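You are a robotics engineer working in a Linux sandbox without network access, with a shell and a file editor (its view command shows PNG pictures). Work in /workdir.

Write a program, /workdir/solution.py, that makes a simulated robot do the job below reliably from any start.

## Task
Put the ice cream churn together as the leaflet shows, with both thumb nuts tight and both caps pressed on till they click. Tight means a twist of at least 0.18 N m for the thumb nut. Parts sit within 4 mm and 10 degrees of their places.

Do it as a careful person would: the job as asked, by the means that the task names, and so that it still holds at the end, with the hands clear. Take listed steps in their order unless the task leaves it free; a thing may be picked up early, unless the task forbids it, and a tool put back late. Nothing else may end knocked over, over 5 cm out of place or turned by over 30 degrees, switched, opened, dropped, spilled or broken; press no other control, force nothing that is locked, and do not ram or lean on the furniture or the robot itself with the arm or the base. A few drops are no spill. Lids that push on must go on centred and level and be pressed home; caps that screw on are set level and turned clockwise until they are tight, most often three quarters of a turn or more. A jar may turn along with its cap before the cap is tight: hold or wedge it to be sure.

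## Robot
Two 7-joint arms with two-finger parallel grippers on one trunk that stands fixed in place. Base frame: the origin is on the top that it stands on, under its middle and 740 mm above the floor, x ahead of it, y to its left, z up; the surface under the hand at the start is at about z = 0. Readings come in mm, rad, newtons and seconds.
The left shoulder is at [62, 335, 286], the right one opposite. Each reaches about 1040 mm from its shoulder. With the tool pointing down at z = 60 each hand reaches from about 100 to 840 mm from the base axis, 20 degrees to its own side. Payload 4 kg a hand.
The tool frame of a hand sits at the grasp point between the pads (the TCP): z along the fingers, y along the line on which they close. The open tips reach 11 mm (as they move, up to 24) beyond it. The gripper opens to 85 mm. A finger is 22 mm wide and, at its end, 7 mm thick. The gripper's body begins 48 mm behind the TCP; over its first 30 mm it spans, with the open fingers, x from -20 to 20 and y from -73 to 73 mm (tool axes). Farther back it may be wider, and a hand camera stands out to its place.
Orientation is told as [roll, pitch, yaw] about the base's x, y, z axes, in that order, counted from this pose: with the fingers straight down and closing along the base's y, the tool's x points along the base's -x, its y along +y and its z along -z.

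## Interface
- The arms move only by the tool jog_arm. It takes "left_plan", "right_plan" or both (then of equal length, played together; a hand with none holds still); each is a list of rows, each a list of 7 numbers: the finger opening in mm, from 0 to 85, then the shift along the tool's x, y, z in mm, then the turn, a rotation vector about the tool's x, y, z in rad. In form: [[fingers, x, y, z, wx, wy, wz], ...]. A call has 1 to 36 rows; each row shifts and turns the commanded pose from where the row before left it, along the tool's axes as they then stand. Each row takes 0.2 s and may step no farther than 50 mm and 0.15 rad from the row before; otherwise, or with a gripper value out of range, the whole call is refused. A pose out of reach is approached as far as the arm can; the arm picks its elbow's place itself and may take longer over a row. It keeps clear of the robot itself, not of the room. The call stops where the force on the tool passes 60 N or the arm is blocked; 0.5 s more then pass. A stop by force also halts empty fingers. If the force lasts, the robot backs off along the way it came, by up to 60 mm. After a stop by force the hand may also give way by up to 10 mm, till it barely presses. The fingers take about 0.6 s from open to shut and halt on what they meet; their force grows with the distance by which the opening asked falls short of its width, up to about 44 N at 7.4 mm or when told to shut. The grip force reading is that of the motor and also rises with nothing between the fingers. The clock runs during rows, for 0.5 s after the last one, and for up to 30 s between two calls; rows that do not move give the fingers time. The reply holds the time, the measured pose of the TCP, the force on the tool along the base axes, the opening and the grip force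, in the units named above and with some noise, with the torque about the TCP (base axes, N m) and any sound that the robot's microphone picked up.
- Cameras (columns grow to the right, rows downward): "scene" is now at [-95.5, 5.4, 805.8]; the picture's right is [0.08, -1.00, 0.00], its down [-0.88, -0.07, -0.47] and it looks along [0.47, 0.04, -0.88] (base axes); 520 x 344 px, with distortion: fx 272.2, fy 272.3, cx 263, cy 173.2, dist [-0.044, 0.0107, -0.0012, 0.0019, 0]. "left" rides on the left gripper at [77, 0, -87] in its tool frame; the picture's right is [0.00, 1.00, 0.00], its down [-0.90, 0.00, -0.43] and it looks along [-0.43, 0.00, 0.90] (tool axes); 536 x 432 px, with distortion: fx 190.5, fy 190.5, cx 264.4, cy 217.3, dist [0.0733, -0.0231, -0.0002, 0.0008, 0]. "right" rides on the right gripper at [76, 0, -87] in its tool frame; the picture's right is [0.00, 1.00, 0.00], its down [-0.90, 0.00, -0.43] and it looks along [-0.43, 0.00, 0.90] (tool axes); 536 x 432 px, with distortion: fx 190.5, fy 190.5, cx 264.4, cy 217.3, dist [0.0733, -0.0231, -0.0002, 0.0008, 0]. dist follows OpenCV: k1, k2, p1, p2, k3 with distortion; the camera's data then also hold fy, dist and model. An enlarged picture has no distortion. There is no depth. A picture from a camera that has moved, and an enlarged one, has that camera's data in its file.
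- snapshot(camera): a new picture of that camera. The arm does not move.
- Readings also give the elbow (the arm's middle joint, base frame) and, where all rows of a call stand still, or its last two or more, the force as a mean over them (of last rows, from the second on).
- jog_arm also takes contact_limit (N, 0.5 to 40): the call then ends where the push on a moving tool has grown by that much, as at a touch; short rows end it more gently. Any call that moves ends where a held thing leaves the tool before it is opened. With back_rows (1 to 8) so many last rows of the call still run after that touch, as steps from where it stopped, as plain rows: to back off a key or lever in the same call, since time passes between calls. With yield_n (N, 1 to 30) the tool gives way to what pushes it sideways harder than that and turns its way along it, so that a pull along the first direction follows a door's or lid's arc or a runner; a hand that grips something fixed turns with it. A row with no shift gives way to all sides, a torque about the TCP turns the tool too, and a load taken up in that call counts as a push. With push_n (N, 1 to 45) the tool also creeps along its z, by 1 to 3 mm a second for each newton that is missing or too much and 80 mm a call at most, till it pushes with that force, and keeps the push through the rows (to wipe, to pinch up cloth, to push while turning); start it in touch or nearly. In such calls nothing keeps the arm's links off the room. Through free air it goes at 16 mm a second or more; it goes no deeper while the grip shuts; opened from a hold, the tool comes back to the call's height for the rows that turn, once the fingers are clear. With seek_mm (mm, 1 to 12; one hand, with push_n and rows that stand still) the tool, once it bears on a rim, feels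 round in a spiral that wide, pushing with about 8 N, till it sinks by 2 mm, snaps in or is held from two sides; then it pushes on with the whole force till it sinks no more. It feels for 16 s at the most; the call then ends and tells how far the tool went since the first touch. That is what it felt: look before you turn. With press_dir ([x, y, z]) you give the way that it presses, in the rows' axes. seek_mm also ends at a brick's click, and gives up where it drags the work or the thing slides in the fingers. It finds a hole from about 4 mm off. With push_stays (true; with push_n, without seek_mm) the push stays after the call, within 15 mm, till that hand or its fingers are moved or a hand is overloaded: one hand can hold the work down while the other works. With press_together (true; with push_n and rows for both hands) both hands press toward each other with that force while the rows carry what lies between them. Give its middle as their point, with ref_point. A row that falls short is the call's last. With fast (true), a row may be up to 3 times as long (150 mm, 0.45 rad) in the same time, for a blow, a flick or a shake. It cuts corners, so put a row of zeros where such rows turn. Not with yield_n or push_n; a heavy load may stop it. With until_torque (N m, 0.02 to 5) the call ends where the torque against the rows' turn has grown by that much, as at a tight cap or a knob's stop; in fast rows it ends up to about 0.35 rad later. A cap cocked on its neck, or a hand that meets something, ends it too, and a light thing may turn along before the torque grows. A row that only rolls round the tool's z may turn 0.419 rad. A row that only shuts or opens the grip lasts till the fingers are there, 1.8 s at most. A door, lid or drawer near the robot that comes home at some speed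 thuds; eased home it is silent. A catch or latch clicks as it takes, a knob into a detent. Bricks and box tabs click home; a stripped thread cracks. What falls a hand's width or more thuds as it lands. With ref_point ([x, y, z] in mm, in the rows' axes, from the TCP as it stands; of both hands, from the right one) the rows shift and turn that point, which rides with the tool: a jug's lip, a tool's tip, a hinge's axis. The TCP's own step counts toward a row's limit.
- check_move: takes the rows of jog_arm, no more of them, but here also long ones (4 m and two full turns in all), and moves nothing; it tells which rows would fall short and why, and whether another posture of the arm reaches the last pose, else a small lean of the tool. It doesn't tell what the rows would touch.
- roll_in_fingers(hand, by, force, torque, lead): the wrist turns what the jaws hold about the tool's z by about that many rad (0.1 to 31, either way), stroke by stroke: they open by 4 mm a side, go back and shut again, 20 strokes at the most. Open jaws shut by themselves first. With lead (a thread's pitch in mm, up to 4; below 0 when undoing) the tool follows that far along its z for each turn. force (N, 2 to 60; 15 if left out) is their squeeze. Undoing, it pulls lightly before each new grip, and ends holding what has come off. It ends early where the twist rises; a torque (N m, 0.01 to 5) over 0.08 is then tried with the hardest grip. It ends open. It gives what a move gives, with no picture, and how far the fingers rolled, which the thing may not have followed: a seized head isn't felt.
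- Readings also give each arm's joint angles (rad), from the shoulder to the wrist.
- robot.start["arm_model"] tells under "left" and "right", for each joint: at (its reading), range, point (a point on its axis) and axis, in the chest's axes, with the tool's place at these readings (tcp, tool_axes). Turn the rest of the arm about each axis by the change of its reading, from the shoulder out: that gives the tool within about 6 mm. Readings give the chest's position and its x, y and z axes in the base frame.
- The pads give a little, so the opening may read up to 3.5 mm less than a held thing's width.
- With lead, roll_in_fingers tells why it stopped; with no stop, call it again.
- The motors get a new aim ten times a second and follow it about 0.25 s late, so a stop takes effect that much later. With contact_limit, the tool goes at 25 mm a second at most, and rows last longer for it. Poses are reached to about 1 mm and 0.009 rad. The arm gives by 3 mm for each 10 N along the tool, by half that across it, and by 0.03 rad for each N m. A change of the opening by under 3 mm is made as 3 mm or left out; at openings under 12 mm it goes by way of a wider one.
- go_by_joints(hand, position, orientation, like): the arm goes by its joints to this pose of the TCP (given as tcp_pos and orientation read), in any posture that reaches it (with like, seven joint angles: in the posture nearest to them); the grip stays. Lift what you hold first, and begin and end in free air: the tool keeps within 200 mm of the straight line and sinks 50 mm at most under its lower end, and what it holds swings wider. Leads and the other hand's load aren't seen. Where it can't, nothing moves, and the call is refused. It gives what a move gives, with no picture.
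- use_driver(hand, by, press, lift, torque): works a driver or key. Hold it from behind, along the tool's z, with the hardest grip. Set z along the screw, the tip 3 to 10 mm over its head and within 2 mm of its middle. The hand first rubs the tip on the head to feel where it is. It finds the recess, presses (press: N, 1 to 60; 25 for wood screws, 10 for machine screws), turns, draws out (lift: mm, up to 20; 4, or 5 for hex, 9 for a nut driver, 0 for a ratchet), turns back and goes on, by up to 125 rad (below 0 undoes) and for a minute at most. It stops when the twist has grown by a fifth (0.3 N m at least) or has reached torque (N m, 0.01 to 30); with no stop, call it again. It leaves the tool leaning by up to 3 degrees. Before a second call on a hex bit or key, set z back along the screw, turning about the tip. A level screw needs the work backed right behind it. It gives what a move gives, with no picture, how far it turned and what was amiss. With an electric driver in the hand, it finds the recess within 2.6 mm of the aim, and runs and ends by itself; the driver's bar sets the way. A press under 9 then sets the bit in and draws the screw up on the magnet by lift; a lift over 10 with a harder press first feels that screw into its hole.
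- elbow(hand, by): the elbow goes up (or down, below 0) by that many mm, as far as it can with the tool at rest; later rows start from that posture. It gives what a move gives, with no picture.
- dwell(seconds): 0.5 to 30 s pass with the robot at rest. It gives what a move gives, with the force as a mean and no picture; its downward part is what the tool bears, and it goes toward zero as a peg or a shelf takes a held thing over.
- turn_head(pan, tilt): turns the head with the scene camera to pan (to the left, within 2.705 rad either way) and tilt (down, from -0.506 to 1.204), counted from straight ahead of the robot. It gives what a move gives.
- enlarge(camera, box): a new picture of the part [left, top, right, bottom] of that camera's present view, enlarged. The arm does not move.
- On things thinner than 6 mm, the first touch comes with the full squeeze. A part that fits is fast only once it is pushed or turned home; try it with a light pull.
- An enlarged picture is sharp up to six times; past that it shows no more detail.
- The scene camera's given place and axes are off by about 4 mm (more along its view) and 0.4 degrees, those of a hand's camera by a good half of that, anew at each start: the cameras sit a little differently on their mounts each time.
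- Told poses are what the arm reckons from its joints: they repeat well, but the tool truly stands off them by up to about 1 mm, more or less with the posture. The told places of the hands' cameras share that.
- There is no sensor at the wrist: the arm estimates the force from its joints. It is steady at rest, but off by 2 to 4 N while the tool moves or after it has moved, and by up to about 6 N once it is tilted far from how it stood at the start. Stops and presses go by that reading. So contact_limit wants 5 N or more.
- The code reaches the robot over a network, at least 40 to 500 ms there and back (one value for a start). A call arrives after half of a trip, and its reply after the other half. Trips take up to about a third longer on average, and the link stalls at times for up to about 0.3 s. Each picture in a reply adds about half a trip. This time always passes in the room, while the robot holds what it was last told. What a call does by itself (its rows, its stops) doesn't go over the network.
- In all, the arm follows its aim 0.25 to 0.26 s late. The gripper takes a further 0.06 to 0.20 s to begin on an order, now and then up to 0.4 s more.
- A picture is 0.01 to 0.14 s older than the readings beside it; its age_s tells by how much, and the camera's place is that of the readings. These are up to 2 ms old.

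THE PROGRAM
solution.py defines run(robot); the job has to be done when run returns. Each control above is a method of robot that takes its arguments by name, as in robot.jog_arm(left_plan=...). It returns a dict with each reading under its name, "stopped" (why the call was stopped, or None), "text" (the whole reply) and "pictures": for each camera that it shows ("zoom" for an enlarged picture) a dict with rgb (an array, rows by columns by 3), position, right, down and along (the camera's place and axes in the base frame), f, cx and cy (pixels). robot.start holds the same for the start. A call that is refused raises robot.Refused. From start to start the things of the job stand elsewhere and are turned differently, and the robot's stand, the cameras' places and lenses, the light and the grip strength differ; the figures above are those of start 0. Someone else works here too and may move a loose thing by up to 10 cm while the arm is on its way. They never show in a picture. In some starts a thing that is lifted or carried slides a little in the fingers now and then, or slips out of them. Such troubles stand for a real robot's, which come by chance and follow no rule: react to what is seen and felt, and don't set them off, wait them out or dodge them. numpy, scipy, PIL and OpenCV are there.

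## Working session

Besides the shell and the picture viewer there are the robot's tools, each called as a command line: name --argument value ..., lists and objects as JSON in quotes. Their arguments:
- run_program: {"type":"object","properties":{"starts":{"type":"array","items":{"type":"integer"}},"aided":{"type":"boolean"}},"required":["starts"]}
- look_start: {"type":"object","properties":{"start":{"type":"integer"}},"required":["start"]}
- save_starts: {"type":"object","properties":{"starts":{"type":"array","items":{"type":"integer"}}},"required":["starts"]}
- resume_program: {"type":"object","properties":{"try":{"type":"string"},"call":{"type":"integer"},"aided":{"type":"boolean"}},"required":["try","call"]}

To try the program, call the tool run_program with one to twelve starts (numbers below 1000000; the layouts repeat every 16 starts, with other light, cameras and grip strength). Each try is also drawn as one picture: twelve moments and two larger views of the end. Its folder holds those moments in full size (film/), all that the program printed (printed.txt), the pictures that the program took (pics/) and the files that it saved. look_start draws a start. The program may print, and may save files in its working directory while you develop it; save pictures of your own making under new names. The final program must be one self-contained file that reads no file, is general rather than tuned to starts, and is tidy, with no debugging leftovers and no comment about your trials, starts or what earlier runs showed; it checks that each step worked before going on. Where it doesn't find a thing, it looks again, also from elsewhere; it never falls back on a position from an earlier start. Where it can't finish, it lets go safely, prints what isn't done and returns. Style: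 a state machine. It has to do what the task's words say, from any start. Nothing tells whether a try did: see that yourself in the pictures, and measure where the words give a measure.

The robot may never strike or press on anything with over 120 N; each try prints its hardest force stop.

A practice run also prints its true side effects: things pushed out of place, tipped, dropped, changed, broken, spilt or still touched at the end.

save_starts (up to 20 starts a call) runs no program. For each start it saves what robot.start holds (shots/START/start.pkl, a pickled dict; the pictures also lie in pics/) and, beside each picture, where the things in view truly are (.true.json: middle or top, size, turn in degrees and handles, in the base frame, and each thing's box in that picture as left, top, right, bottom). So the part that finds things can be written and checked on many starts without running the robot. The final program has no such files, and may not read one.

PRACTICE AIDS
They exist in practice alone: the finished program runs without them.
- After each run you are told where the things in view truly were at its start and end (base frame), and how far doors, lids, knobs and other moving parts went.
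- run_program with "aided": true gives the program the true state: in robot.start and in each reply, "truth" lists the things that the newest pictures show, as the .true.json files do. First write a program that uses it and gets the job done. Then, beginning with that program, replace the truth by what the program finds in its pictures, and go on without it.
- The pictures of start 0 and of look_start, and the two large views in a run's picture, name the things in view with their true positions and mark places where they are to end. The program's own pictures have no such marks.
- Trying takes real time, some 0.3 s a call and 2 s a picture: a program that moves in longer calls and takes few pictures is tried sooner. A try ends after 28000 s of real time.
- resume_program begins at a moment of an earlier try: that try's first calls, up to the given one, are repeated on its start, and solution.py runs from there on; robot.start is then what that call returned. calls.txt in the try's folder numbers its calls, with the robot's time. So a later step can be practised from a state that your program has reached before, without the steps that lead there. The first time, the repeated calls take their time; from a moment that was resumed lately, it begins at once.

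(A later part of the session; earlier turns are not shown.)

```bash
cd /workdir && wc -l src/* tail_dev.py && cat src/a_geom.py src/b_shapes.py
```

```text
   82 src/a_geom.py
  223 src/b_shapes.py
  194 src/c_fit.py
   86 src/d_parts.py
  251 src/e_hand.py
  283 src/g_job.py
   58 tail_dev.py
 1177 total
"""Put the ice cream churn together as its leaflet shows.

Lengths are in mm and angles in rad. Poses are 4 x 4 matrices. A part's own frame has its origin
in the middle of its underside, z up, and x along its long side.
"""
import cv2
import numpy as np
from scipy.optimize import least_squares
from scipy.spatial.transform import Rotation

UP = np.array([0.0, 0.0, 1.0])
TOOL_DOWN = np.diag([-1.0, 1.0, -1.0, 1.0])


# ---------------------------------------------------------------------------------- poses

def pose(shift=(0, 0, 0), turn=(0, 0, 0)):
    matrix = np.eye(4)
    matrix[:3, :3] = cv2.Rodrigues(np.array(turn, float))[0]
    matrix[:3, 3] = shift
    return matrix


def upright(x, y, z=0.0, yaw=0.0):
    return pose((x, y, z), (0, 0, yaw))


def inverse(matrix):
    result = np.eye(4)
    result[:3, :3] = matrix[:3, :3].T
    result[:3, 3] = -matrix[:3, :3].T @ matrix[:3, 3]
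    return result


def apply(matrix, points):
    return np.asarray(points, float) @ matrix[:3, :3].T + matrix[:3, 3]


def shifted(matrix, shift):
    result = matrix.copy()
    result[:3, 3] += shift
    return result


def raised(matrix, height):
    return shifted(matrix, UP * height)


def at_height(matrix, z):
    return raised(matrix, z - matrix[2, 3])


def turn_of(matrix):
    return Rotation.from_matrix(matrix[:3, :3]).as_rotvec()


def yaw_of(matrix):
    return np.arctan2(matrix[1, 0], matrix[0, 0])


def lean_of(matrix):
    return np.arccos(min(1.0, abs(matrix[2, 2])))


def wrap(angle, period=2 * np.pi):
    return (angle + period / 2) % period - period / 2


def apart(a, b):
    """The level distance between two poses."""
    return np.linalg.norm(a[:2, 3] - b[:2, 3])


def heading(angle):
    return np.array([np.cos(angle), np.sin(angle), 0.0])


def tool_pose(point, facing, lean=0.0):
    """Fingers down at the point, the camera on the side `facing`, leaning away from the camera."""
    return upright(*point, facing + np.pi) @ TOOL_DOWN @ pose(turn=(0, lean, 0))


# ---------------------------------------------------------------------------------- shapes

class Shape:
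    """The edges that a camera can see on a thing, and the convex solids that hide them."""

    def __init__(self):
        self.points, self.tangents, self.flanks, self.solids = [], [], [], []
        self.walls = []

    def ring(self, radius, z, at=(0, 0), span=(0, 2 * np.pi), step=1.2):
        count = int(np.clip(radius * (span[1] - span[0]) / step, 10, 90))
        angle = span[0] + (np.arange(count) + 0.5) * (span[1] - span[0]) / count
        cos, sin = np.cos(angle), np.sin(angle)
        self.points.append(np.c_[at[0] + radius * cos, at[1] + radius * sin, np.full(count, z)])
        self.tangents.append(np.c_[-sin, cos, np.zeros(count)])
        return self

    def line(self, start, end, step=1.2):
        start, end = np.array(start, float), np.array(end, float)
        length = np.linalg.norm(end - start)
        count = int(np.clip(length / step, 3, 24))
        self.points.append(start + np.outer((np.arange(count) + 1) / (count + 1), end - start))
        self.tangents.append(np.tile((end - start) / length, (count, 1)))
        return self

    def oblong(self, half_x, half_y, z, at=(0, 0), step=1.2):
        corners = [(at[0] + i * half_x, at[1] + j * half_y, z)
                   for i, j in ((-1, -1), (1, -1), (1, 1), (-1, 1))]
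        for start, end in zip(corners, corners[1:] + corners[:1]):
            self.line(start, end, step)
        return self

    def uprights(self, half_x, half_y, low, high, at=(0, 0)):
        for i, j in ((-1, -1), (1, -1), (1, 1), (-1, 1)):
            x, y = at[0] + i * half_x, at[1] + j * half_y
            self.line((x, y, low), (x, y, high), 3.0)
        return self

    def box(self, low, high):
        self.solids.append((np.r_[np.eye(3), -np.eye(3)], np.r_[high, np.negative(low)]))
        return self

    def prism(self, corners, low, high):
        corners = np.array(corners, float)
        sides = np.roll(corners, -1, 0) - corners
        normals = np.c_[sides[:, 1], -sides[:, 0]] / np.linalg.norm(sides, axis=1)[:, None]
        self.solids.append((np.r_[np.c_[normals, np.zeros(len(corners))], [UP, -UP]],
                            np.r_[(normals * corners).sum(1), high, -low]))
        return self

    def turned(self, profile, at=(0, 0), flanks=True):
        """A round body with a convex profile of (radius, z), from the bottom up."""
        angle = np.arange(32) * np.pi / 16
        normals, offsets = [[UP, -UP]], [[profile[-1][1], -profile[0][1]]]
        for (r0, z0), (r1, z1) in zip(profile, profile[1:]):
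            slope = (r0 - r1) / (z1 - z0)
            normal = np.c_[np.cos(angle), np.sin(angle), np.full(32, slope)] / np.hypot(1, slope)
            rim = np.c_[at[0] + r0 * np.cos(angle), at[1] + r0 * np.sin(angle), np.full(32, z0)]
            normals.append(normal)
            offsets.append((normal * rim).sum(1))
            if flanks and z1 - z0 > 3:
                self.flanks.append((np.array(at, float), r0, z0, r1, z1))
        self.solids.append((np.concatenate(normals), np.concatenate(offsets)))
        return self

    def wall(self, inner, outer, height):
        """The wall of an open round vessel."""
        self.walls.append((inner, outer, height))
        return self

    def outline(self, eye, screens=()):
        """Points and tangents of the edges seen from the eye; screens are (shape, pose) in the way."""
        contour = Shape()
        for at, r0, z0, r1, z1 in self.flanks:
            offset = eye[:2] - at
            reach = (r0 + (r1 - r0) * (eye[2] - z0) / (z1 - z0)) / max(np.linalg.norm(offset), 1e-6)
            if abs(reach) < 0.6:
                for sign in (-1, 1):
                    way = heading(np.arctan2(offset[1], offset[0]) + sign * np.arccos(reach))[:2]
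                    contour.line((*(at + r0 * way), z0), (*(at + r1 * way), z1), 2.0)
        points = np.concatenate(self.points + contour.points)
        tangents = np.concatenate(self.tangents + contour.tangents)
        seen = ~self.hides(points, eye, -0.2)
        for shape, place in screens:
            back = inverse(place)
            seen &= ~shape.hides(apply(back, points), apply(back, eye), 0.6)
        return points[seen], tangents[seen]

    def hides(self, points, eye, margin):
        """Which of the lines from the points to the eye pass through one of the solids."""
        hidden = np.zeros(len(points), bool)
        for normals, offsets in self.solids:
            room = offsets + margin - points @ normals.T
            rate = (eye - points) @ normals.T
            crossing = room / np.where(np.abs(rate) < 1e-9, 1e-9, rate)
            leave = np.where(rate > -1e-9, crossing, 1.0).min(1)
            enter = np.where(rate <= -1e-9, crossing, 0.0).max(1)
            hidden |= np.maximum(enter, 0.0) < np.minimum(leave, 1.0)
        for inner, outer, height in self.walls:
            share = (height - points[:, 2:]) / np.maximum(eye[2] - points[:, 2:], 1e-6)
            at_rim = np.linalg.norm((points + share * (eye - points))[:, :2], axis=1)
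            inside = np.linalg.norm(points[:, :2], axis=1) < inner
            hidden |= (points[:, 2] < height - 1) & np.where(inside, at_rim > inner - 1, at_rim < outer + 1)
        return hidden


STUD_OFFSET, STUD_TOP, EAR_TOP, TUB_RIM, TUB_FLOOR = 99.0, 162.0, 138.0, 122.0, 12.0
BLADE_OFFSET, BLADE_TOP, BAR_TOP, SHAFT_TOP = 32.0, 80.0, 34.0, 166.0
SOCKET_TOP, PIN_OFFSET, PIN_TOP, CRANK_TOP = 27.0, 66.0, 74.0, 15.0


def tub_shape():
    shape = Shape()
    for sign in (-1, 1):
        stud, ear = (sign * STUD_OFFSET, 0), (sign * 100.25, 0)
        shape.oblong(12.75, 15, EAR_TOP, ear).ring(2.0, STUD_TOP, stud)
        shape.turned([(3, EAR_TOP), (3, STUD_TOP - 1.5), (2, STUD_TOP)], stud)
        shape.box((ear[0] - 12.75, -15, TUB_RIM), (ear[0] + 12.75, 15, EAR_TOP))
    return shape


def can_shape():
    shape = Shape().ring(46.9, 105.6).ring(49.6, 105.6)
    return shape.ring(5.5, SOCKET_TOP, step=1.0).ring(10.3, SOCKET_TOP, step=2.0).wall(47, 50, 105.6)


def dasher_shape():
    shape = Shape().oblong(2.7, 1.2, SHAFT_TOP, step=0.5).oblong(4, 2.5, SHAFT_TOP - 3.1, step=0.8)
    shape.uprights(4, 2.5, 139, SHAFT_TOP - 3.1).box((-4, -2.5, 138), (4, 2.5, SHAFT_TOP - 3.1))
    shape.turned([(5, BAR_TOP), (5, 136)])
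    shape.oblong(44, 6, BAR_TOP, step=2.5).box((-44, -6, BAR_TOP - 8), (44, 6, BAR_TOP))
    for sign in (-1, 1):
        x = sign * BLADE_OFFSET
        shape.oblong(3.9, 0.7, BLADE_TOP, (x, 0), 0.8).oblong(5, 2, BLADE_TOP - 4, (x, 0))
        shape.box((x - 5, -2, BAR_TOP), (x + 5, 2, BLADE_TOP - 4))
    return shape


def scraper_shape():
    shape = Shape().oblong(5.4, 2.35, 57, step=0.8).oblong(11, 5.9, 57).oblong(11, 5.5, 0.3, step=0.5)
    return shape.uprights(10.3, 5.95, 0, 57).box((-10.5, -5.4, 0), (10.5, 5.4, 57))


def lid_shape():
    shape = Shape().ring(6.05, 25, step=0.7).ring(14.5, 25).ring(51.9, 9.4, step=4)
    return shape.turned([(15, 11), (15, 25)], flanks=False).turned([(51, 6), (51, 9)], flanks=False)


def bridge_shape():
    shape = Shape().ring(5.9, 9.8)
    for sign in (-1, 1):
        at = (sign * STUD_OFFSET, 0)
        shape.ring(3.55, 9.8, at).ring(12.9, 9.8, at, (-sign * np.pi / 2, np.pi - sign * np.pi / 2), 2.5)
        for side in (-1, 1):
            shape.line((0, side * 21.2, 9.8), (at[0], side * 12.9, 9.8), 5)
    return shape.prism([(-111, -11), (0, -21), (111, -11), (111, 11), (0, 21), (-111, 11)], 0, 9.8)


def collar_shape():
    shape = Shape().ring(5.45, 8, step=0.7).ring(13, 7.6).ring(13, 0.9)
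    return shape.turned([(13, 0), (13, 7.6)])


def nut_shape():
    shape = Shape().ring(3.3, 16, step=0.5).ring(12.15, 16).ring(13.15, 15).ring(13.15, 4.8)
    return shape.turned([(13.15, 4.8), (13.15, 15), (12.15, 16)])


def crank_shape():
    top = CRANK_TOP - 0.1
    shape = Shape().oblong(4.1, 2.6, top, step=0.6).ring(13, top, span=(np.pi / 2, 1.5 * np.pi))
    shape.ring(10, top, (PIN_OFFSET, 0), (-np.pi / 2, np.pi / 2))
    for side in (-1, 1):
        shape.line((0, side * 13, top), (PIN_OFFSET, side * 10, top), 3)
    shape.ring(1.5, PIN_TOP, (PIN_OFFSET, 0))
    shape.turned([(4, top), (4, PIN_TOP - 4), (1.5, PIN_TOP)], (PIN_OFFSET, 0))
    return shape.prism([(-11, -12), (74, -9), (74, 9), (-11, 12)], 0, top)


def grip_shape():
    shape = Shape().ring(4.5, 50, step=0.6).ring(10.5, 50)
    return shape.turned([(10.5, 0), (12.9, 8), (13.9, 25), (12.9, 42), (10.5, 50)])


def shaft_cap_shape():
    shape = Shape().ring(8.3, 17).ring(11, 10.4).ring(11, 0.9)
    return shape.turned([(11, 0.9), (11, 10.4), (8.3, 17)])


def grip_cap_shape():
    shape = Shape().ring(6.05, 15, step=0.8).ring(8.05, 8.4, step=0.8).ring(8.05, 1, step=0.8)
    return shape.turned([(8.05, 1), (8.05, 8.4), (6.05, 15)])


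def fingertip(gap):
    """How far the finger tips reach beyond the TCP at this opening."""
    return np.sqrt(57.15 ** 2 - (gap / 2 - 4.9) ** 2) - 32.6


def gripper_shape(gap):
    shape, tip = Shape(), fingertip(gap)
    for sign in (-1, 1):
        for inner, outer, half, low, high in ((0.6, 7, 11, tip - 37.5, tip),
                                              (7, 16, 8, tip - 45, tip - 6),
                                              (1, 36, 18, -90, tip - 39)):
            sides = sorted((sign * (gap / 2 + inner), sign * (gap / 2 + outer)))
            shape.box((-half, sides[0], low), (half, sides[1], high))
    return shape.box((-20, -45, -100), (20, 45, -48))


def gripper_hull(gap):
    """Points on the outside of a hand, its camera and its wrist, in the tool's frame."""
    tip, points = fingertip(gap), []
    for half, y, z in ((11, gap / 2, tip), (11, gap / 2 + 7, tip), (11, gap / 2 + 15, tip - 18),
                       (14, gap / 2 + 18, tip - 39), (20, gap / 2 + 32, -40), (20, 0, -48), (20, 20, -48),
                       (20, 58 + gap / 6, -55), (20, 64 + gap / 9, -78)):
        points += [(x, sign * y, z) for x in (-half, 0, half) for sign in (-1, 1)]
    points += [(x, y, -73) for x in (-56, -38, 60, 82, 105) for y in (-26, 0, 26)]
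    for radius, z in ((38, -78), (48, -140), (48, -200), (52, -260), (58, -320)):
        points += [radius * heading(angle) + UP * z for angle in np.arange(12) * np.pi / 6]
    return np.array(points, float)
```

```bash
cd /workdir && cat src/c_fit.py src/d_parts.py
```

```text
# ---------------------------------------------------------------------------------- pictures

class View:
    """A picture with its camera's pose. For a hand's camera, `tool` is the pose of that hand."""

    def __init__(self, picture, tool=None, gap=None, mount=None):
        self.rgb = picture["rgb"]
        self.focal = np.array([picture["f"], picture.get("fy", picture["f"])])
        self.centre = np.array([picture["cx"], picture["cy"]])
        self.distortion = picture.get("dist")
        if tool is None:
            axes = np.c_[picture["right"], picture["down"], picture["along"]]
            self.camera = pose(picture["position"], Rotation.from_matrix(axes).as_rotvec())
        else:
            self.camera = tool @ mount
        self.tool, self.gap = tool, gap
        self.blurred = {}

    def pixels(self, points):
        """Where points, given in the camera's frame, lie in the picture."""
        depth = np.maximum(points[..., 2], 1e-3)
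        x, y = points[..., 0] / depth, points[..., 1] / depth
        if self.distortion is not None:
            k1, k2, p1, p2, k3 = self.distortion
            r2 = np.minimum(x * x + y * y, 3.2)
            scale = 1 + r2 * (k1 + r2 * (k2 + r2 * k3))
            x, y = (x * scale + 2 * p1 * x * y + p2 * (r2 + 2 * x * x),
                    y * scale + p1 * (r2 + 2 * y * y) + 2 * p2 * x * y)
        return np.stack([x, y], -1) * self.focal + self.centre

    def project(self, points):
        return self.pixels(apply(inverse(self.camera), points))

    def covers(self, pixels, border=2):
        height, width = self.rgb.shape[:2]
        return ((pixels[..., 0] > border) & (pixels[..., 0] < width - 1 - border)
                & (pixels[..., 1] > border) & (pixels[..., 1] < height - 1 - border))

    def scale(self, point):
        """Pixels for each mm at the point."""
        return self.focal[0] / max(apply(inverse(self.camera), point)[2], 1.0)

    def colours(self, pixels, blur):
        """Lab colours at the pixels, in the picture blurred by so many pixels."""
        blur = round(blur, 1)
        if blur not in self.blurred:
            lab = cv2.cvtColor(self.rgb.astype(np.float32) / 255, cv2.COLOR_RGB2LAB)
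            self.blurred[blur] = cv2.GaussianBlur(lab, (0, 0), blur)
        return sample(self.blurred[blur], pixels)


def sample(image, pixels):
    flat = pixels.reshape(-1, 2).astype(np.float32)
    grid = np.zeros((-(-len(flat) // 1024) * 1024, 2), np.float32)
    grid[:len(flat)] = flat
    values = cv2.remap(image, grid.reshape(-1, 1024, 2), None, cv2.INTER_LINEAR,
                       borderMode=cv2.BORDER_REPLICATE)
    return values.reshape(len(grid), -1)[:len(flat)].reshape(*pixels.shape[:-1], -1)


class Edges:
    """The edges of a shape that one view should show, with their normals in its picture."""

    def __init__(self, shape, place, view, screens=(), camera=None):
        camera = view.camera if camera is None else camera
        back = inverse(place)
        screens = [(other, back @ where) for other, where in screens]
        if view.tool is not None:
            screens.append((gripper_shape(view.gap), back @ view.tool))
        points, tangents = shape.outline(apply(back, camera[:3, 3]), screens)
        into_camera = inverse(camera) @ place
        pixels = view.pixels(apply(into_camera, points))
        along = view.pixels(apply(into_camera, points + 0.1 * tangents)) - pixels
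        length = np.linalg.norm(along, axis=1)
        self.scale = view.focal[0] / max(np.median(apply(into_camera, points)[:, 2]), 1) if len(points) else 1.0
        keep = view.covers(pixels, 4) & (length > 0.02 * self.scale)
        self.view, self.points, self.pixels = view, points[keep], pixels[keep]
        self.along = along[keep] / length[keep, None]
        self.normals = self.along[:, ::-1] * (1, -1)

    def support(self, pixels, blur):
        """How well the picture shows these edges at each of several placings, from 0 to 1."""
        def contrast(way):
            step = way * max(1.0, blur)
            return np.linalg.norm(self.view.colours(pixels + step, blur)
                                  - self.view.colours(pixels - step, blur), axis=-1)
        across = np.maximum(contrast(self.normals) - contrast(self.along), 0)
        return (across / (across + 5)).sum(-1)

    def offsets(self, reach):
        """For each point, how many pixels away the nearest clear edge lies, and how clear it is."""
        steps = np.arange(-np.ceil(reach) - 2, np.ceil(reach) + 2.1, 0.5)
        across = self.pixels[:, None] + steps[None, :, None] * self.normals[:, None]
        profile = sum(self.view.colours(across + k * self.along[:, None], 0.9) for k in (-1.5, 0, 1.5)) / 3
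        slope = np.linalg.norm(profile[:, 4:] - profile[:, :-4], axis=-1)
        before, middle, after = slope[:, :-2], slope[:, 1:-1], slope[:, 2:]
        clarity = middle ** 2 / (middle ** 2 + 9)
        steps = steps[3:-3]
        merit = (middle >= before) * (middle > after) * clarity * np.exp(-0.5 * (steps / (0.7 * reach)) ** 2)
        rows, best = np.arange(len(merit)), merit.argmax(1)
        before, middle, after = before[rows, best], middle[rows, best], after[rows, best]
        fine = 0.25 * (before - after) / np.minimum(before - 2 * middle + after, -1e-6)
        return steps[best] + np.clip(fine, -0.3, 0.3), clarity[rows, best] * (merit[rows, best] > 0)


def adjust(shape, views, model, spread, screens=(), reaches=(5, 3.5, 2.5, 2, 1.5, 1.5), start=None):
    """Fit the parameters of model(parameters, view) -> (place, camera) to the edges in the views.

    `spread` is the likely size of each parameter. Returns them and the share of edges confirmed.
    """
    spread = np.asarray(spread, float)
    values = np.zeros(len(spread)) if start is None else np.array(start, float)
    share = 0.0
    for reach in reaches:
        matrix, vector = np.diag(spread ** -2), -values / spread ** 2
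        confirmed = expected = 0.0
        for view in views:
            place, camera = model(values, view)
            edges = Edges(shape, place, view, screens, camera)
            if len(edges.points) < 6:
                continue
            offsets, clarity = edges.offsets(reach)
            rates = []
            for nudge in np.diag(spread * 1e-2):
                place, camera = model(values + nudge, view)
                moved = view.pixels(apply(inverse(camera) @ place, edges.points))
                rates.append(((moved - edges.pixels) * edges.normals).sum(1) / nudge.sum())
            rates = np.array(rates).T
            weights = 0.5 * clarity / (1 + (offsets / (0.5 * reach)) ** 2)
            matrix = matrix + rates.T @ (rates * weights[:, None])
            vector = vector + rates.T @ (weights * offsets)
            confirmed += (clarity * (np.abs(offsets) < 1.2)).sum()
            expected += len(offsets)
        values = values + np.linalg.solve(matrix, vector)
        share = confirmed / max(expected, 20)
    return values, share


def scan(shape, views, place, candidates, step, screens=()):
    """The best of candidate poses that lie about `step` mm apart around `place`."""
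    total = np.zeros(len(candidates))
    for view in views:
        edges = Edges(shape, place, view, screens)
        if len(edges.points) < 6:
            continue
        blur = float(np.clip(0.5 * step * edges.scale, 0.9, 6))
        for first in range(0, len(candidates), 500):
            into_camera = inverse(view.camera) @ candidates[first:first + 500]
            points = edges.points @ into_camera[:, :3, :3].transpose(0, 2, 1) + into_camera[:, None, :3, 3]
            total[first:first + 500] += edges.support(view.pixels(points), blur)
    return candidates[total.argmax()]


def spaced(extent, step):
    return np.arange(-int(extent / step), int(extent / step) + 1) * step


def level_search(shape, views, place, extent, swing=0.0, screens=()):
    """Search for the shape within `extent` mm and `swing` rad of a pose, keeping its height."""
    size = np.sqrt((np.concatenate(shape.points)[:, :2] ** 2).sum(1).mean())
    step = max(extent / 8, 0.4)
    while True:
        turns = [place @ upright(0, 0, 0, yaw) for yaw in spaced(swing, step / size)]
        candidates = np.array([shifted(turn, (x, y, 0)) for turn in turns
                               for x in spaced(extent, step) for y in spaced(extent, step)])
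        place = scan(shape, views, place, candidates, step, screens)
        if step <= 0.4:
            return place
        extent, swing, step = 1.6 * step, min(swing, 1.6 * step / size), max(step / 2.5, 0.4)


def nudged(place, values, pivot):
    """A pose shifted along and turned about the axes of the frame `pivot`."""
    return pivot @ pose(values[:3], values[3:]) @ inverse(pivot) @ place


def settle_on_edges(shape, views, place, spread, screens=(), pivot=None):
    """Refine a pose. `spread` tells how far it may shift along and turn about the pivot's axes."""
    pivot = place if pivot is None else pivot
    values, share = adjust(shape, views, lambda values, view: (nudged(place, values, pivot), view.camera),
                           spread, screens)
    return nudged(place, values, pivot), share


def slide_search(shape, view, place, pivot):
    """Search for a shape that may have slid and swung between pads that close along the pivot's y."""
    for extent, step, swing, turn in ((10, 1.25, 0.4, 0.04), (2, 0.5, 0.12, 0.015)):
        turns = [nudged(place, (0, 0, 0, 0, pitch, 0), pivot) for pitch in spaced(swing, turn)]
        candidates = np.array([shifted(turned, pivot[:3, :3] @ (x, 0, z)) for turned in turns
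                               for x in spaced(extent, step) for z in spaced(extent, step)])
        place = scan(shape, [view], place, candidates, step)
    return place


# ---------------------------------------------------------------------------------- parts

ROUND = np.pi / 12
TALL = 2000.0


class Kind:
    """What is known beforehand about one sort of part.

    `discs` (x, y, radius, top) cover its bulk. It looks the same after a turn by `period`.
    The fingers take it `width` apart, with their tips `tips` above its underside and `depth`
    below the top of what they pinch, after coming down `opening` apart. `spots` are the
    ways to take it: (x, y, the side that the hand's camera is on).
    """

    def __init__(self, name, shape, discs, period, width=0, opening=0, tips=0, depth=0, spots=((0, 0, 0),)):
        self.name, self.shape, self.period = name, shape, period
        self.discs = np.array(discs, float)
        self.width, self.opening, self.tips, self.depth, self.spots = width, opening, tips, depth, spots
        self.height = self.discs[:, 3].max()
        rims = np.array([(x, y, top) + radius * heading(angle) for x, y, radius, top in self.discs
                         for angle in np.arange(12) * np.pi / 6])
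        self.hull = np.concatenate([rims, self.discs[:, :3]]) * (1, 1, 0)
        self.corners = np.concatenate([self.hull, rims])

    def holds(self, lean):
        """The poses that the tool can take on the part, in the part's frame."""
        sideways = 7 * np.clip(lean / 0.3, -1, 1)
        height = self.tips + 11 * abs(np.sin(lean))
        return [tool_pose((x, y, height) + sideways * heading(facing), facing, lean)
                @ pose((0, 0, -fingertip(self.width))) for x, y, facing in self.spots]


TUB = Kind("tub", tub_shape(), [(0, 0, 89, TUB_RIM)] + [
    disc for x in (-100, 100) for disc in ((x, 0, 19, EAR_TOP), (x, 0, 5, STUD_TOP))], np.pi)
CAN = Kind("cream can", can_shape(), [(0, 0, 50, 106)], ROUND, 4, 26, 82, 24,
           [(0, -48, 0), (0, 48, 0)])
DASHER = Kind("dasher", dasher_shape(), [(0, 0, 5, SHAFT_TOP)] + [
    disc for x in (-1, 1) for disc in ((x * 32, 0, 6, 80), (x * 37, 0, 9, 34), (x * 18, 0, 9, 34))],
    np.pi, 5, 26, 140, 26)
SCRAPER = Kind("scraper", scraper_shape(), [(-5, 0, 8, 57), (5, 0, 8, 57)], np.pi, 12, 30, 42, 15,
               [(-2, 0, 0)])
LID = Kind("lid", lid_shape(), [(0, 0, 52, 10), (0, 0, 15, 25)], ROUND, 30, 50, 13.5, 11.5)
BRIDGE = Kind("bridge", bridge_shape(), [(x, 0, 21.5 - 0.08 * abs(x), 10) for x in range(-99, 100, 18)],
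              np.pi, 42, 62, 2, 8)
COLLAR = Kind("collar", collar_shape(), [(0, 0, 13, 8)], ROUND, 26, 44, 1.7, 6.3)
NUT = Kind("thumb nut", nut_shape(), [(0, 0, 13, 16)], ROUND, 26, 44, 3.5, 12.5)
CRANK = Kind("crank arm", crank_shape(), [(x, 0, 13 - x / 22, CRANK_TOP) for x in (0, 17, 33, 50, 66)]
             + [(PIN_OFFSET, 0, 4, PIN_TOP)], 2 * np.pi, 26, 44, 2.5, 12.5, [(4, 0, np.pi), (4, 0, 0)])
SHAFT_CAP = Kind("shaft cap", shaft_cap_shape(), [(0, 0, 11, 18)], ROUND, 22, 40, 3, 15)
GRIP = Kind("crank grip", grip_shape(), [(0, 0, 14, 50)], ROUND, 28, 46, 14, 36)
GRIP_CAP = Kind("grip cap", grip_cap_shape(), [(0, 0, 8, 16)], ROUND, 16, 34, 3, 13)


class Part:
    """One thing on the table and where it was last seen."""

    def __init__(self, kind, place):
        self.kind, self.place, self.fitted = kind, place, False

    def discs(self):
        discs = self.kind.discs
        tops = apply(self.place, discs[:, [0, 1, 3]])
        return np.c_[tops[:, :2], discs[:, 2], tops[:, 2]]


def turns_of(place, period):
    return [place @ upright(0, 0, 0, yaw) for yaw in np.arange(0, 2 * np.pi - 1e-6, period)]


def level_gaps(points, discs):
    return np.hypot(points[:, :1] - discs[:, 0], points[:, 1:2] - discs[:, 1]) - discs[:, 2]


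def clearance(points, discs):
    """How far the points stay beside or above the discs."""
    return np.maximum(level_gaps(points, discs), points[:, 2:] - discs[:, 3]).min()


def headroom(points, discs, beside):
    """How far the points stay above the table and above those discs that they come near."""
    beside = np.where(discs[:, 3] < TALL, beside, 0)
    floors = np.where(level_gaps(points, discs) < beside, discs[:, 3], 0.0).max(1)
    return (points[:, 2] - floors).min()
```

```bash
cd /workdir && cat src/e_hand.py
```

```text
# ---------------------------------------------------------------------------------- hands

ROW_SHIFT, ROW_TURN, ROWS_PER_CALL = 46.0, 0.14, 36
UPPER_ARM, FOREARM, WRIST_BACK = 421.0, 314.0, 310.0
NEAREST, FARTHEST, WRIST_BEND, WRIST_TWIST = 252.0, 724.0, 1.97, 2.75


class Trouble(Exception):
    """A step did not go as it should."""


class Hand:
    """One arm with its gripper and camera, and the part that it holds, if any."""

    def __init__(self, robot, name, hands):
        self.robot, self.name, self.hands = robot, name, hands
        self.side = 1 if name == "left" else -1
        self.read(robot.start)
        self.shoulder = np.add(robot.start["chest position"], robot.start["arm_model"][name]["point"][1])
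        self.aim, self.opening = self.tool.copy(), 85.0
        self.lens = View(robot.start["pictures"][name])
        self.mount, self.calibrated = inverse(self.tool) @ self.lens.camera, False
        self.load, self.in_hand = None, None
        self.rest = self.from_polar((0.35 * self.side, 340, 420, 0, 0))

    # Readings and orders

    def read(self, reply):
        self.tool = np.eye(4)
        self.tool[:3, :3] = Rotation.from_euler("xyz", reply[self.name + "_orientation"]).as_matrix()
        self.tool = shifted(self.tool @ TOOL_DOWN, reply[self.name + "_tcp_pos"])
        self.gap = reply[self.name + "_finger_gap"]
        self.force = np.array(reply[self.name + "_wrist_force"])
        self.joints = np.array(reply[self.name + "_joint angles"])
        self.elbow = np.array(reply[self.name + "_elbow"])

    def call(self, control, **arguments):
        reply = getattr(self.robot, control)(**arguments)
        for hand in self.hands.values():
            hand.read(reply)
        return reply

    def plan(self, poses):
        rows, last = [], self.aim
        for target in poses:
            step = inverse(last) @ target
            rows.append([float(value) for value in (self.opening, *step[:3, 3], *turn_of(step))])
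            last = target
        return {self.name + "_plan": rows}

    def follow(self, poses, **options):
        """Move through poses that lie at most one row apart. Returns why it stopped early, if it did."""
        for first in range(0, len(poses), ROWS_PER_CALL):
            rows = poses[first:first + ROWS_PER_CALL]
            reply = self.call("jog_arm", **self.plan(rows), **options)
            self.aim, self.told = rows[-1], reply["text"]
            if reply["stopped"] or "out of reach" in reply["text"]:
                self.aim = self.tool.copy()
                return reply["stopped"] or "out of reach"
        return None

    def move(self, poses):
        """Move through free air and come to rest."""
        stop = self.follow(poses + poses[-1:] * 2)
        if stop:
            raise Trouble(f"the {self.name} hand was stopped: {stop}")
        lag = inverse(self.tool) @ self.aim
        if np.linalg.norm(lag[:3, 3]) > 1.8 or np.linalg.norm(turn_of(lag)) > 0.015:
            self.aim = self.tool.copy()

    def straight(self, target, step=ROW_SHIFT, start=None):
        start = self.aim if start is None else start
        shift, turn = target[:3, 3] - start[:3, 3], turn_of(inverse(start) @ target)
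        count = max(1, int(np.ceil(max(np.linalg.norm(shift) / step, np.linalg.norm(turn) / ROW_TURN))))
        return [shifted(start @ pose(turn=turn * k / count), shift * k / count) for k in range(1, count + 1)]

    def go(self, target, step=20.0):
        self.move(self.straight(target, step))

    def go_exactly(self, target, point, tolerance=0.3):
        """Come down onto a pose until a point, given in the tool's frame, is right at its place."""
        aim = target
        for attempt in range(4):
            above = raised(aim, 4)
            self.move(self.straight(above, 12) + [above] + self.straight(aim, 2, above))
            miss = apply(target, point) - apply(self.tool, point)
            if np.linalg.norm(miss[:2]) < tolerance * (1 + 0.3 * attempt) and abs(miss[2]) < 1:
                break
            aim = shifted(self.aim, 0.8 * miss)

    def lower(self, z, step, limit):
        """Go straight down until the tool is at a height or touches something. Returns why it stopped."""
        return self.follow(self.straight(raised(self.aim, z - self.tool[2, 3]), step), contact_limit=limit)

    def set_fingers(self, opening):
        self.opening = float(opening)
        self.follow([self.aim] * 3)

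    # Reach

    def polar(self, tool):
        """Bearing and distance from the shoulder, height, the camera's side against that bearing, lean."""
        offset = tool[:2, 3] - self.shoulder[:2]
        bearing = np.arctan2(offset[1], offset[0])
        facing = np.arctan2(-tool[0, 1], tool[1, 1]) + np.pi
        lean = np.arctan2(tool[:3, 2] @ heading(facing), -tool[2, 2])
        return np.array([bearing, np.linalg.norm(offset), tool[2, 3], wrap(facing - bearing), lean])

    def from_polar(self, values):
        bearing, distance, z, twist, lean = values
        point = self.shoulder * (1, 1, 0) + distance * heading(bearing) + UP * z
        return tool_pose(point, bearing + twist, lean)

    def wrist_offset(self, tool):
        return apply(tool, (0, 0, -WRIST_BACK)) - self.shoulder

    def highest_elbow(self, tool):
        """Where the elbow is, counted from the shoulder, when it stands as high as it can."""
        wrist = self.wrist_offset(tool)
        span = np.linalg.norm(wrist)
        along = (span ** 2 + UPPER_ARM ** 2 - FOREARM ** 2) / (2 * span)
        upward = UP - wrist * wrist[2] / span ** 2
        upward /= max(np.linalg.norm(upward), 1e-6)
        return wrist * along / span + upward * np.sqrt(max(UPPER_ARM ** 2 - along ** 2, 0))

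    def spare_reach(self, tool):
        """Roughly how many mm the pose lies within the arm's range."""
        wrist = self.wrist_offset(tool)
        span = np.linalg.norm(wrist)
        bend = np.arccos(np.clip((wrist - self.highest_elbow(tool)) @ tool[:3, 2] / FOREARM, -1, 1))
        return min(span - NEAREST, FARTHEST - span, 300 * (WRIST_BEND - bend), np.hypot(*wrist[:2]) - 110)

    def effort(self, poses, hull, discs):
        """How awkward it is to take these poses among the discs; infinite where it cannot be done."""
        reach = min(self.spare_reach(tool) for tool in poses)
        twist = abs(self.polar(poses[0])[3])
        if reach < 0 or twist > WRIST_TWIST:
            return np.inf
        room = min(clearance(apply(tool, hull), discs) for tool in poses)
        if room < 2:
            return np.inf
        return 40 / (reach + 10) + 20 / room + 0.15 * twist ** 2

    # Travel

    def hull(self):
        if self.load is None:
            return gripper_hull(self.opening)
        return np.concatenate([gripper_hull(self.gap), apply(self.in_hand, self.load.kind.hull)])

    def within_reach(self, station):
        """The station, moved toward or away from the shoulder as far as the arm's range asks."""
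        station = station.copy()
        for _ in range(30):
            tool = self.from_polar(station)
            if self.spare_reach(tool) >= 0:
                break
            station[1] += 6 if np.linalg.norm(self.wrist_offset(tool)) < 480 else -6
        return station

    def leg(self, first, last, bulge=0.0):
        """Poses from one station to another, starting and ending gently."""
        change = last - first
        length = np.linalg.norm([change[0] * max(first[1], last[1]), change[1], change[2]]) + 2 * abs(bulge)
        turn = abs(change[0] + change[3]) + abs(change[4])
        rows = max(length / (0.8 * ROW_SHIFT), turn / (0.9 * ROW_TURN))
        if rows < 0.02:
            return []
        speeds = np.r_[0.3, 0.7, np.ones(int(max(np.ceil(rows) - 2, 0))), 0.7, 0.3]
        poses = []
        for share in np.cumsum(speeds) / speeds.sum():
            station = first + share * change + (0, bulge * np.sin(np.pi * share), 0, 0, 0)
            poses.append(self.from_polar(self.within_reach(station)))
        return poses

    def route(self, goal, discs, hull=None, start=None):
        """A way up, round the shoulder and down to the goal that keeps clear of the discs, or None."""
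        hull = self.hull() if hull is None else hull
        first, last = self.polar(self.aim if start is None else start), self.polar(goal)
        if start is None and abs(first[3]) > 2:
            first[3] = abs(first[3]) * np.sign(-self.side * self.joints[6])
        for beside, above in ((60, 30), (20, 15)):
            for bulge in (0, -90, 90, -180, 180):
                top_first, top_last = first.copy(), last.copy()
                top_first[2] = top_last[2] = max(first[2], last[2])
                for _ in range(4):
                    across = self.leg(top_first, top_last, bulge) or [self.from_polar(top_first)]
                    lack = above - min(headroom(apply(tool, hull), discs, beside) for tool in across)
                    if lack < 1 or lack > 500:
                        break
                    top_first[2] = top_last[2] = top_first[2] + lack
                if lack < 1:
                    poses = self.leg(first, top_first) + across + self.leg(top_last, last)
                    if all(self.spare_reach(tool) >= 0 and clearance(apply(tool, hull), discs) > 1
                           for tool in poses[2:]):
                        return self.in_rows(poses + [goal], start)
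        return None

    def in_rows(self, poses, start=None):
        rows = [self.aim if start is None else start]
        for target in poses:
            rows += self.straight(target, start=rows[-1])
        return rows[1:]

    def can_follow(self, poses):
        """Ask the robot whether the arm gets through the poses."""
        picks = np.unique(np.linspace(0, len(poses) - 1, ROWS_PER_CALL).astype(int))
        try:
            reply = self.robot.check_move(**self.plan([poses[k] for k in picks]))
        except self.robot.Refused:
            return False
        return "fall short" not in reply["text"]

    def raise_elbow(self):
        lack = self.shoulder[2] + self.highest_elbow(self.tool)[2] - self.elbow[2]
        if lack > 25:
            self.call("elbow", hand=self.name, by=float(lack))
            self.move([self.aim])

    def travel(self, goal, discs):
        poses = self.route(goal, discs)
        if poses is None:
            raise Trouble(f"the {self.name} hand has no free way")
        self.move(poses)
        self.raise_elbow()

    # Looking

    def view(self, picture):
        return View(picture, self.tool.copy(), self.gap, self.mount)

    def snapshot(self):
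        return self.view(self.robot.snapshot(camera=self.name)["pictures"][self.name])

    def close_up(self, points, margin):
        """An enlarged picture of the points with a margin in mm round them."""
        points = apply(inverse(self.tool @ self.mount), np.atleast_2d(points))
        pixels = self.lens.pixels(points)
        box = frame_round(self.lens, pixels, margin * self.lens.focal[0] / max(points[:, 2].min(), 50))
        return self.view(self.robot.enlarge(camera=self.name, box=box)["pictures"]["zoom"])


def frame_round(lens, pixels, margin):
    """A box of the picture's own proportions that holds the pixels."""
    size = np.array(lens.rgb.shape[1::-1], float)
    low, high = np.clip([pixels.min(0) - margin, pixels.max(0) + margin], 0, size)
    extent = size * np.clip(((high - low) / size).max(), 1 / 6, 1)
    corner = np.clip((low + high - extent) / 2, 0, size - extent)
    return [int(value) for value in (*corner, *(corner + extent))]
```

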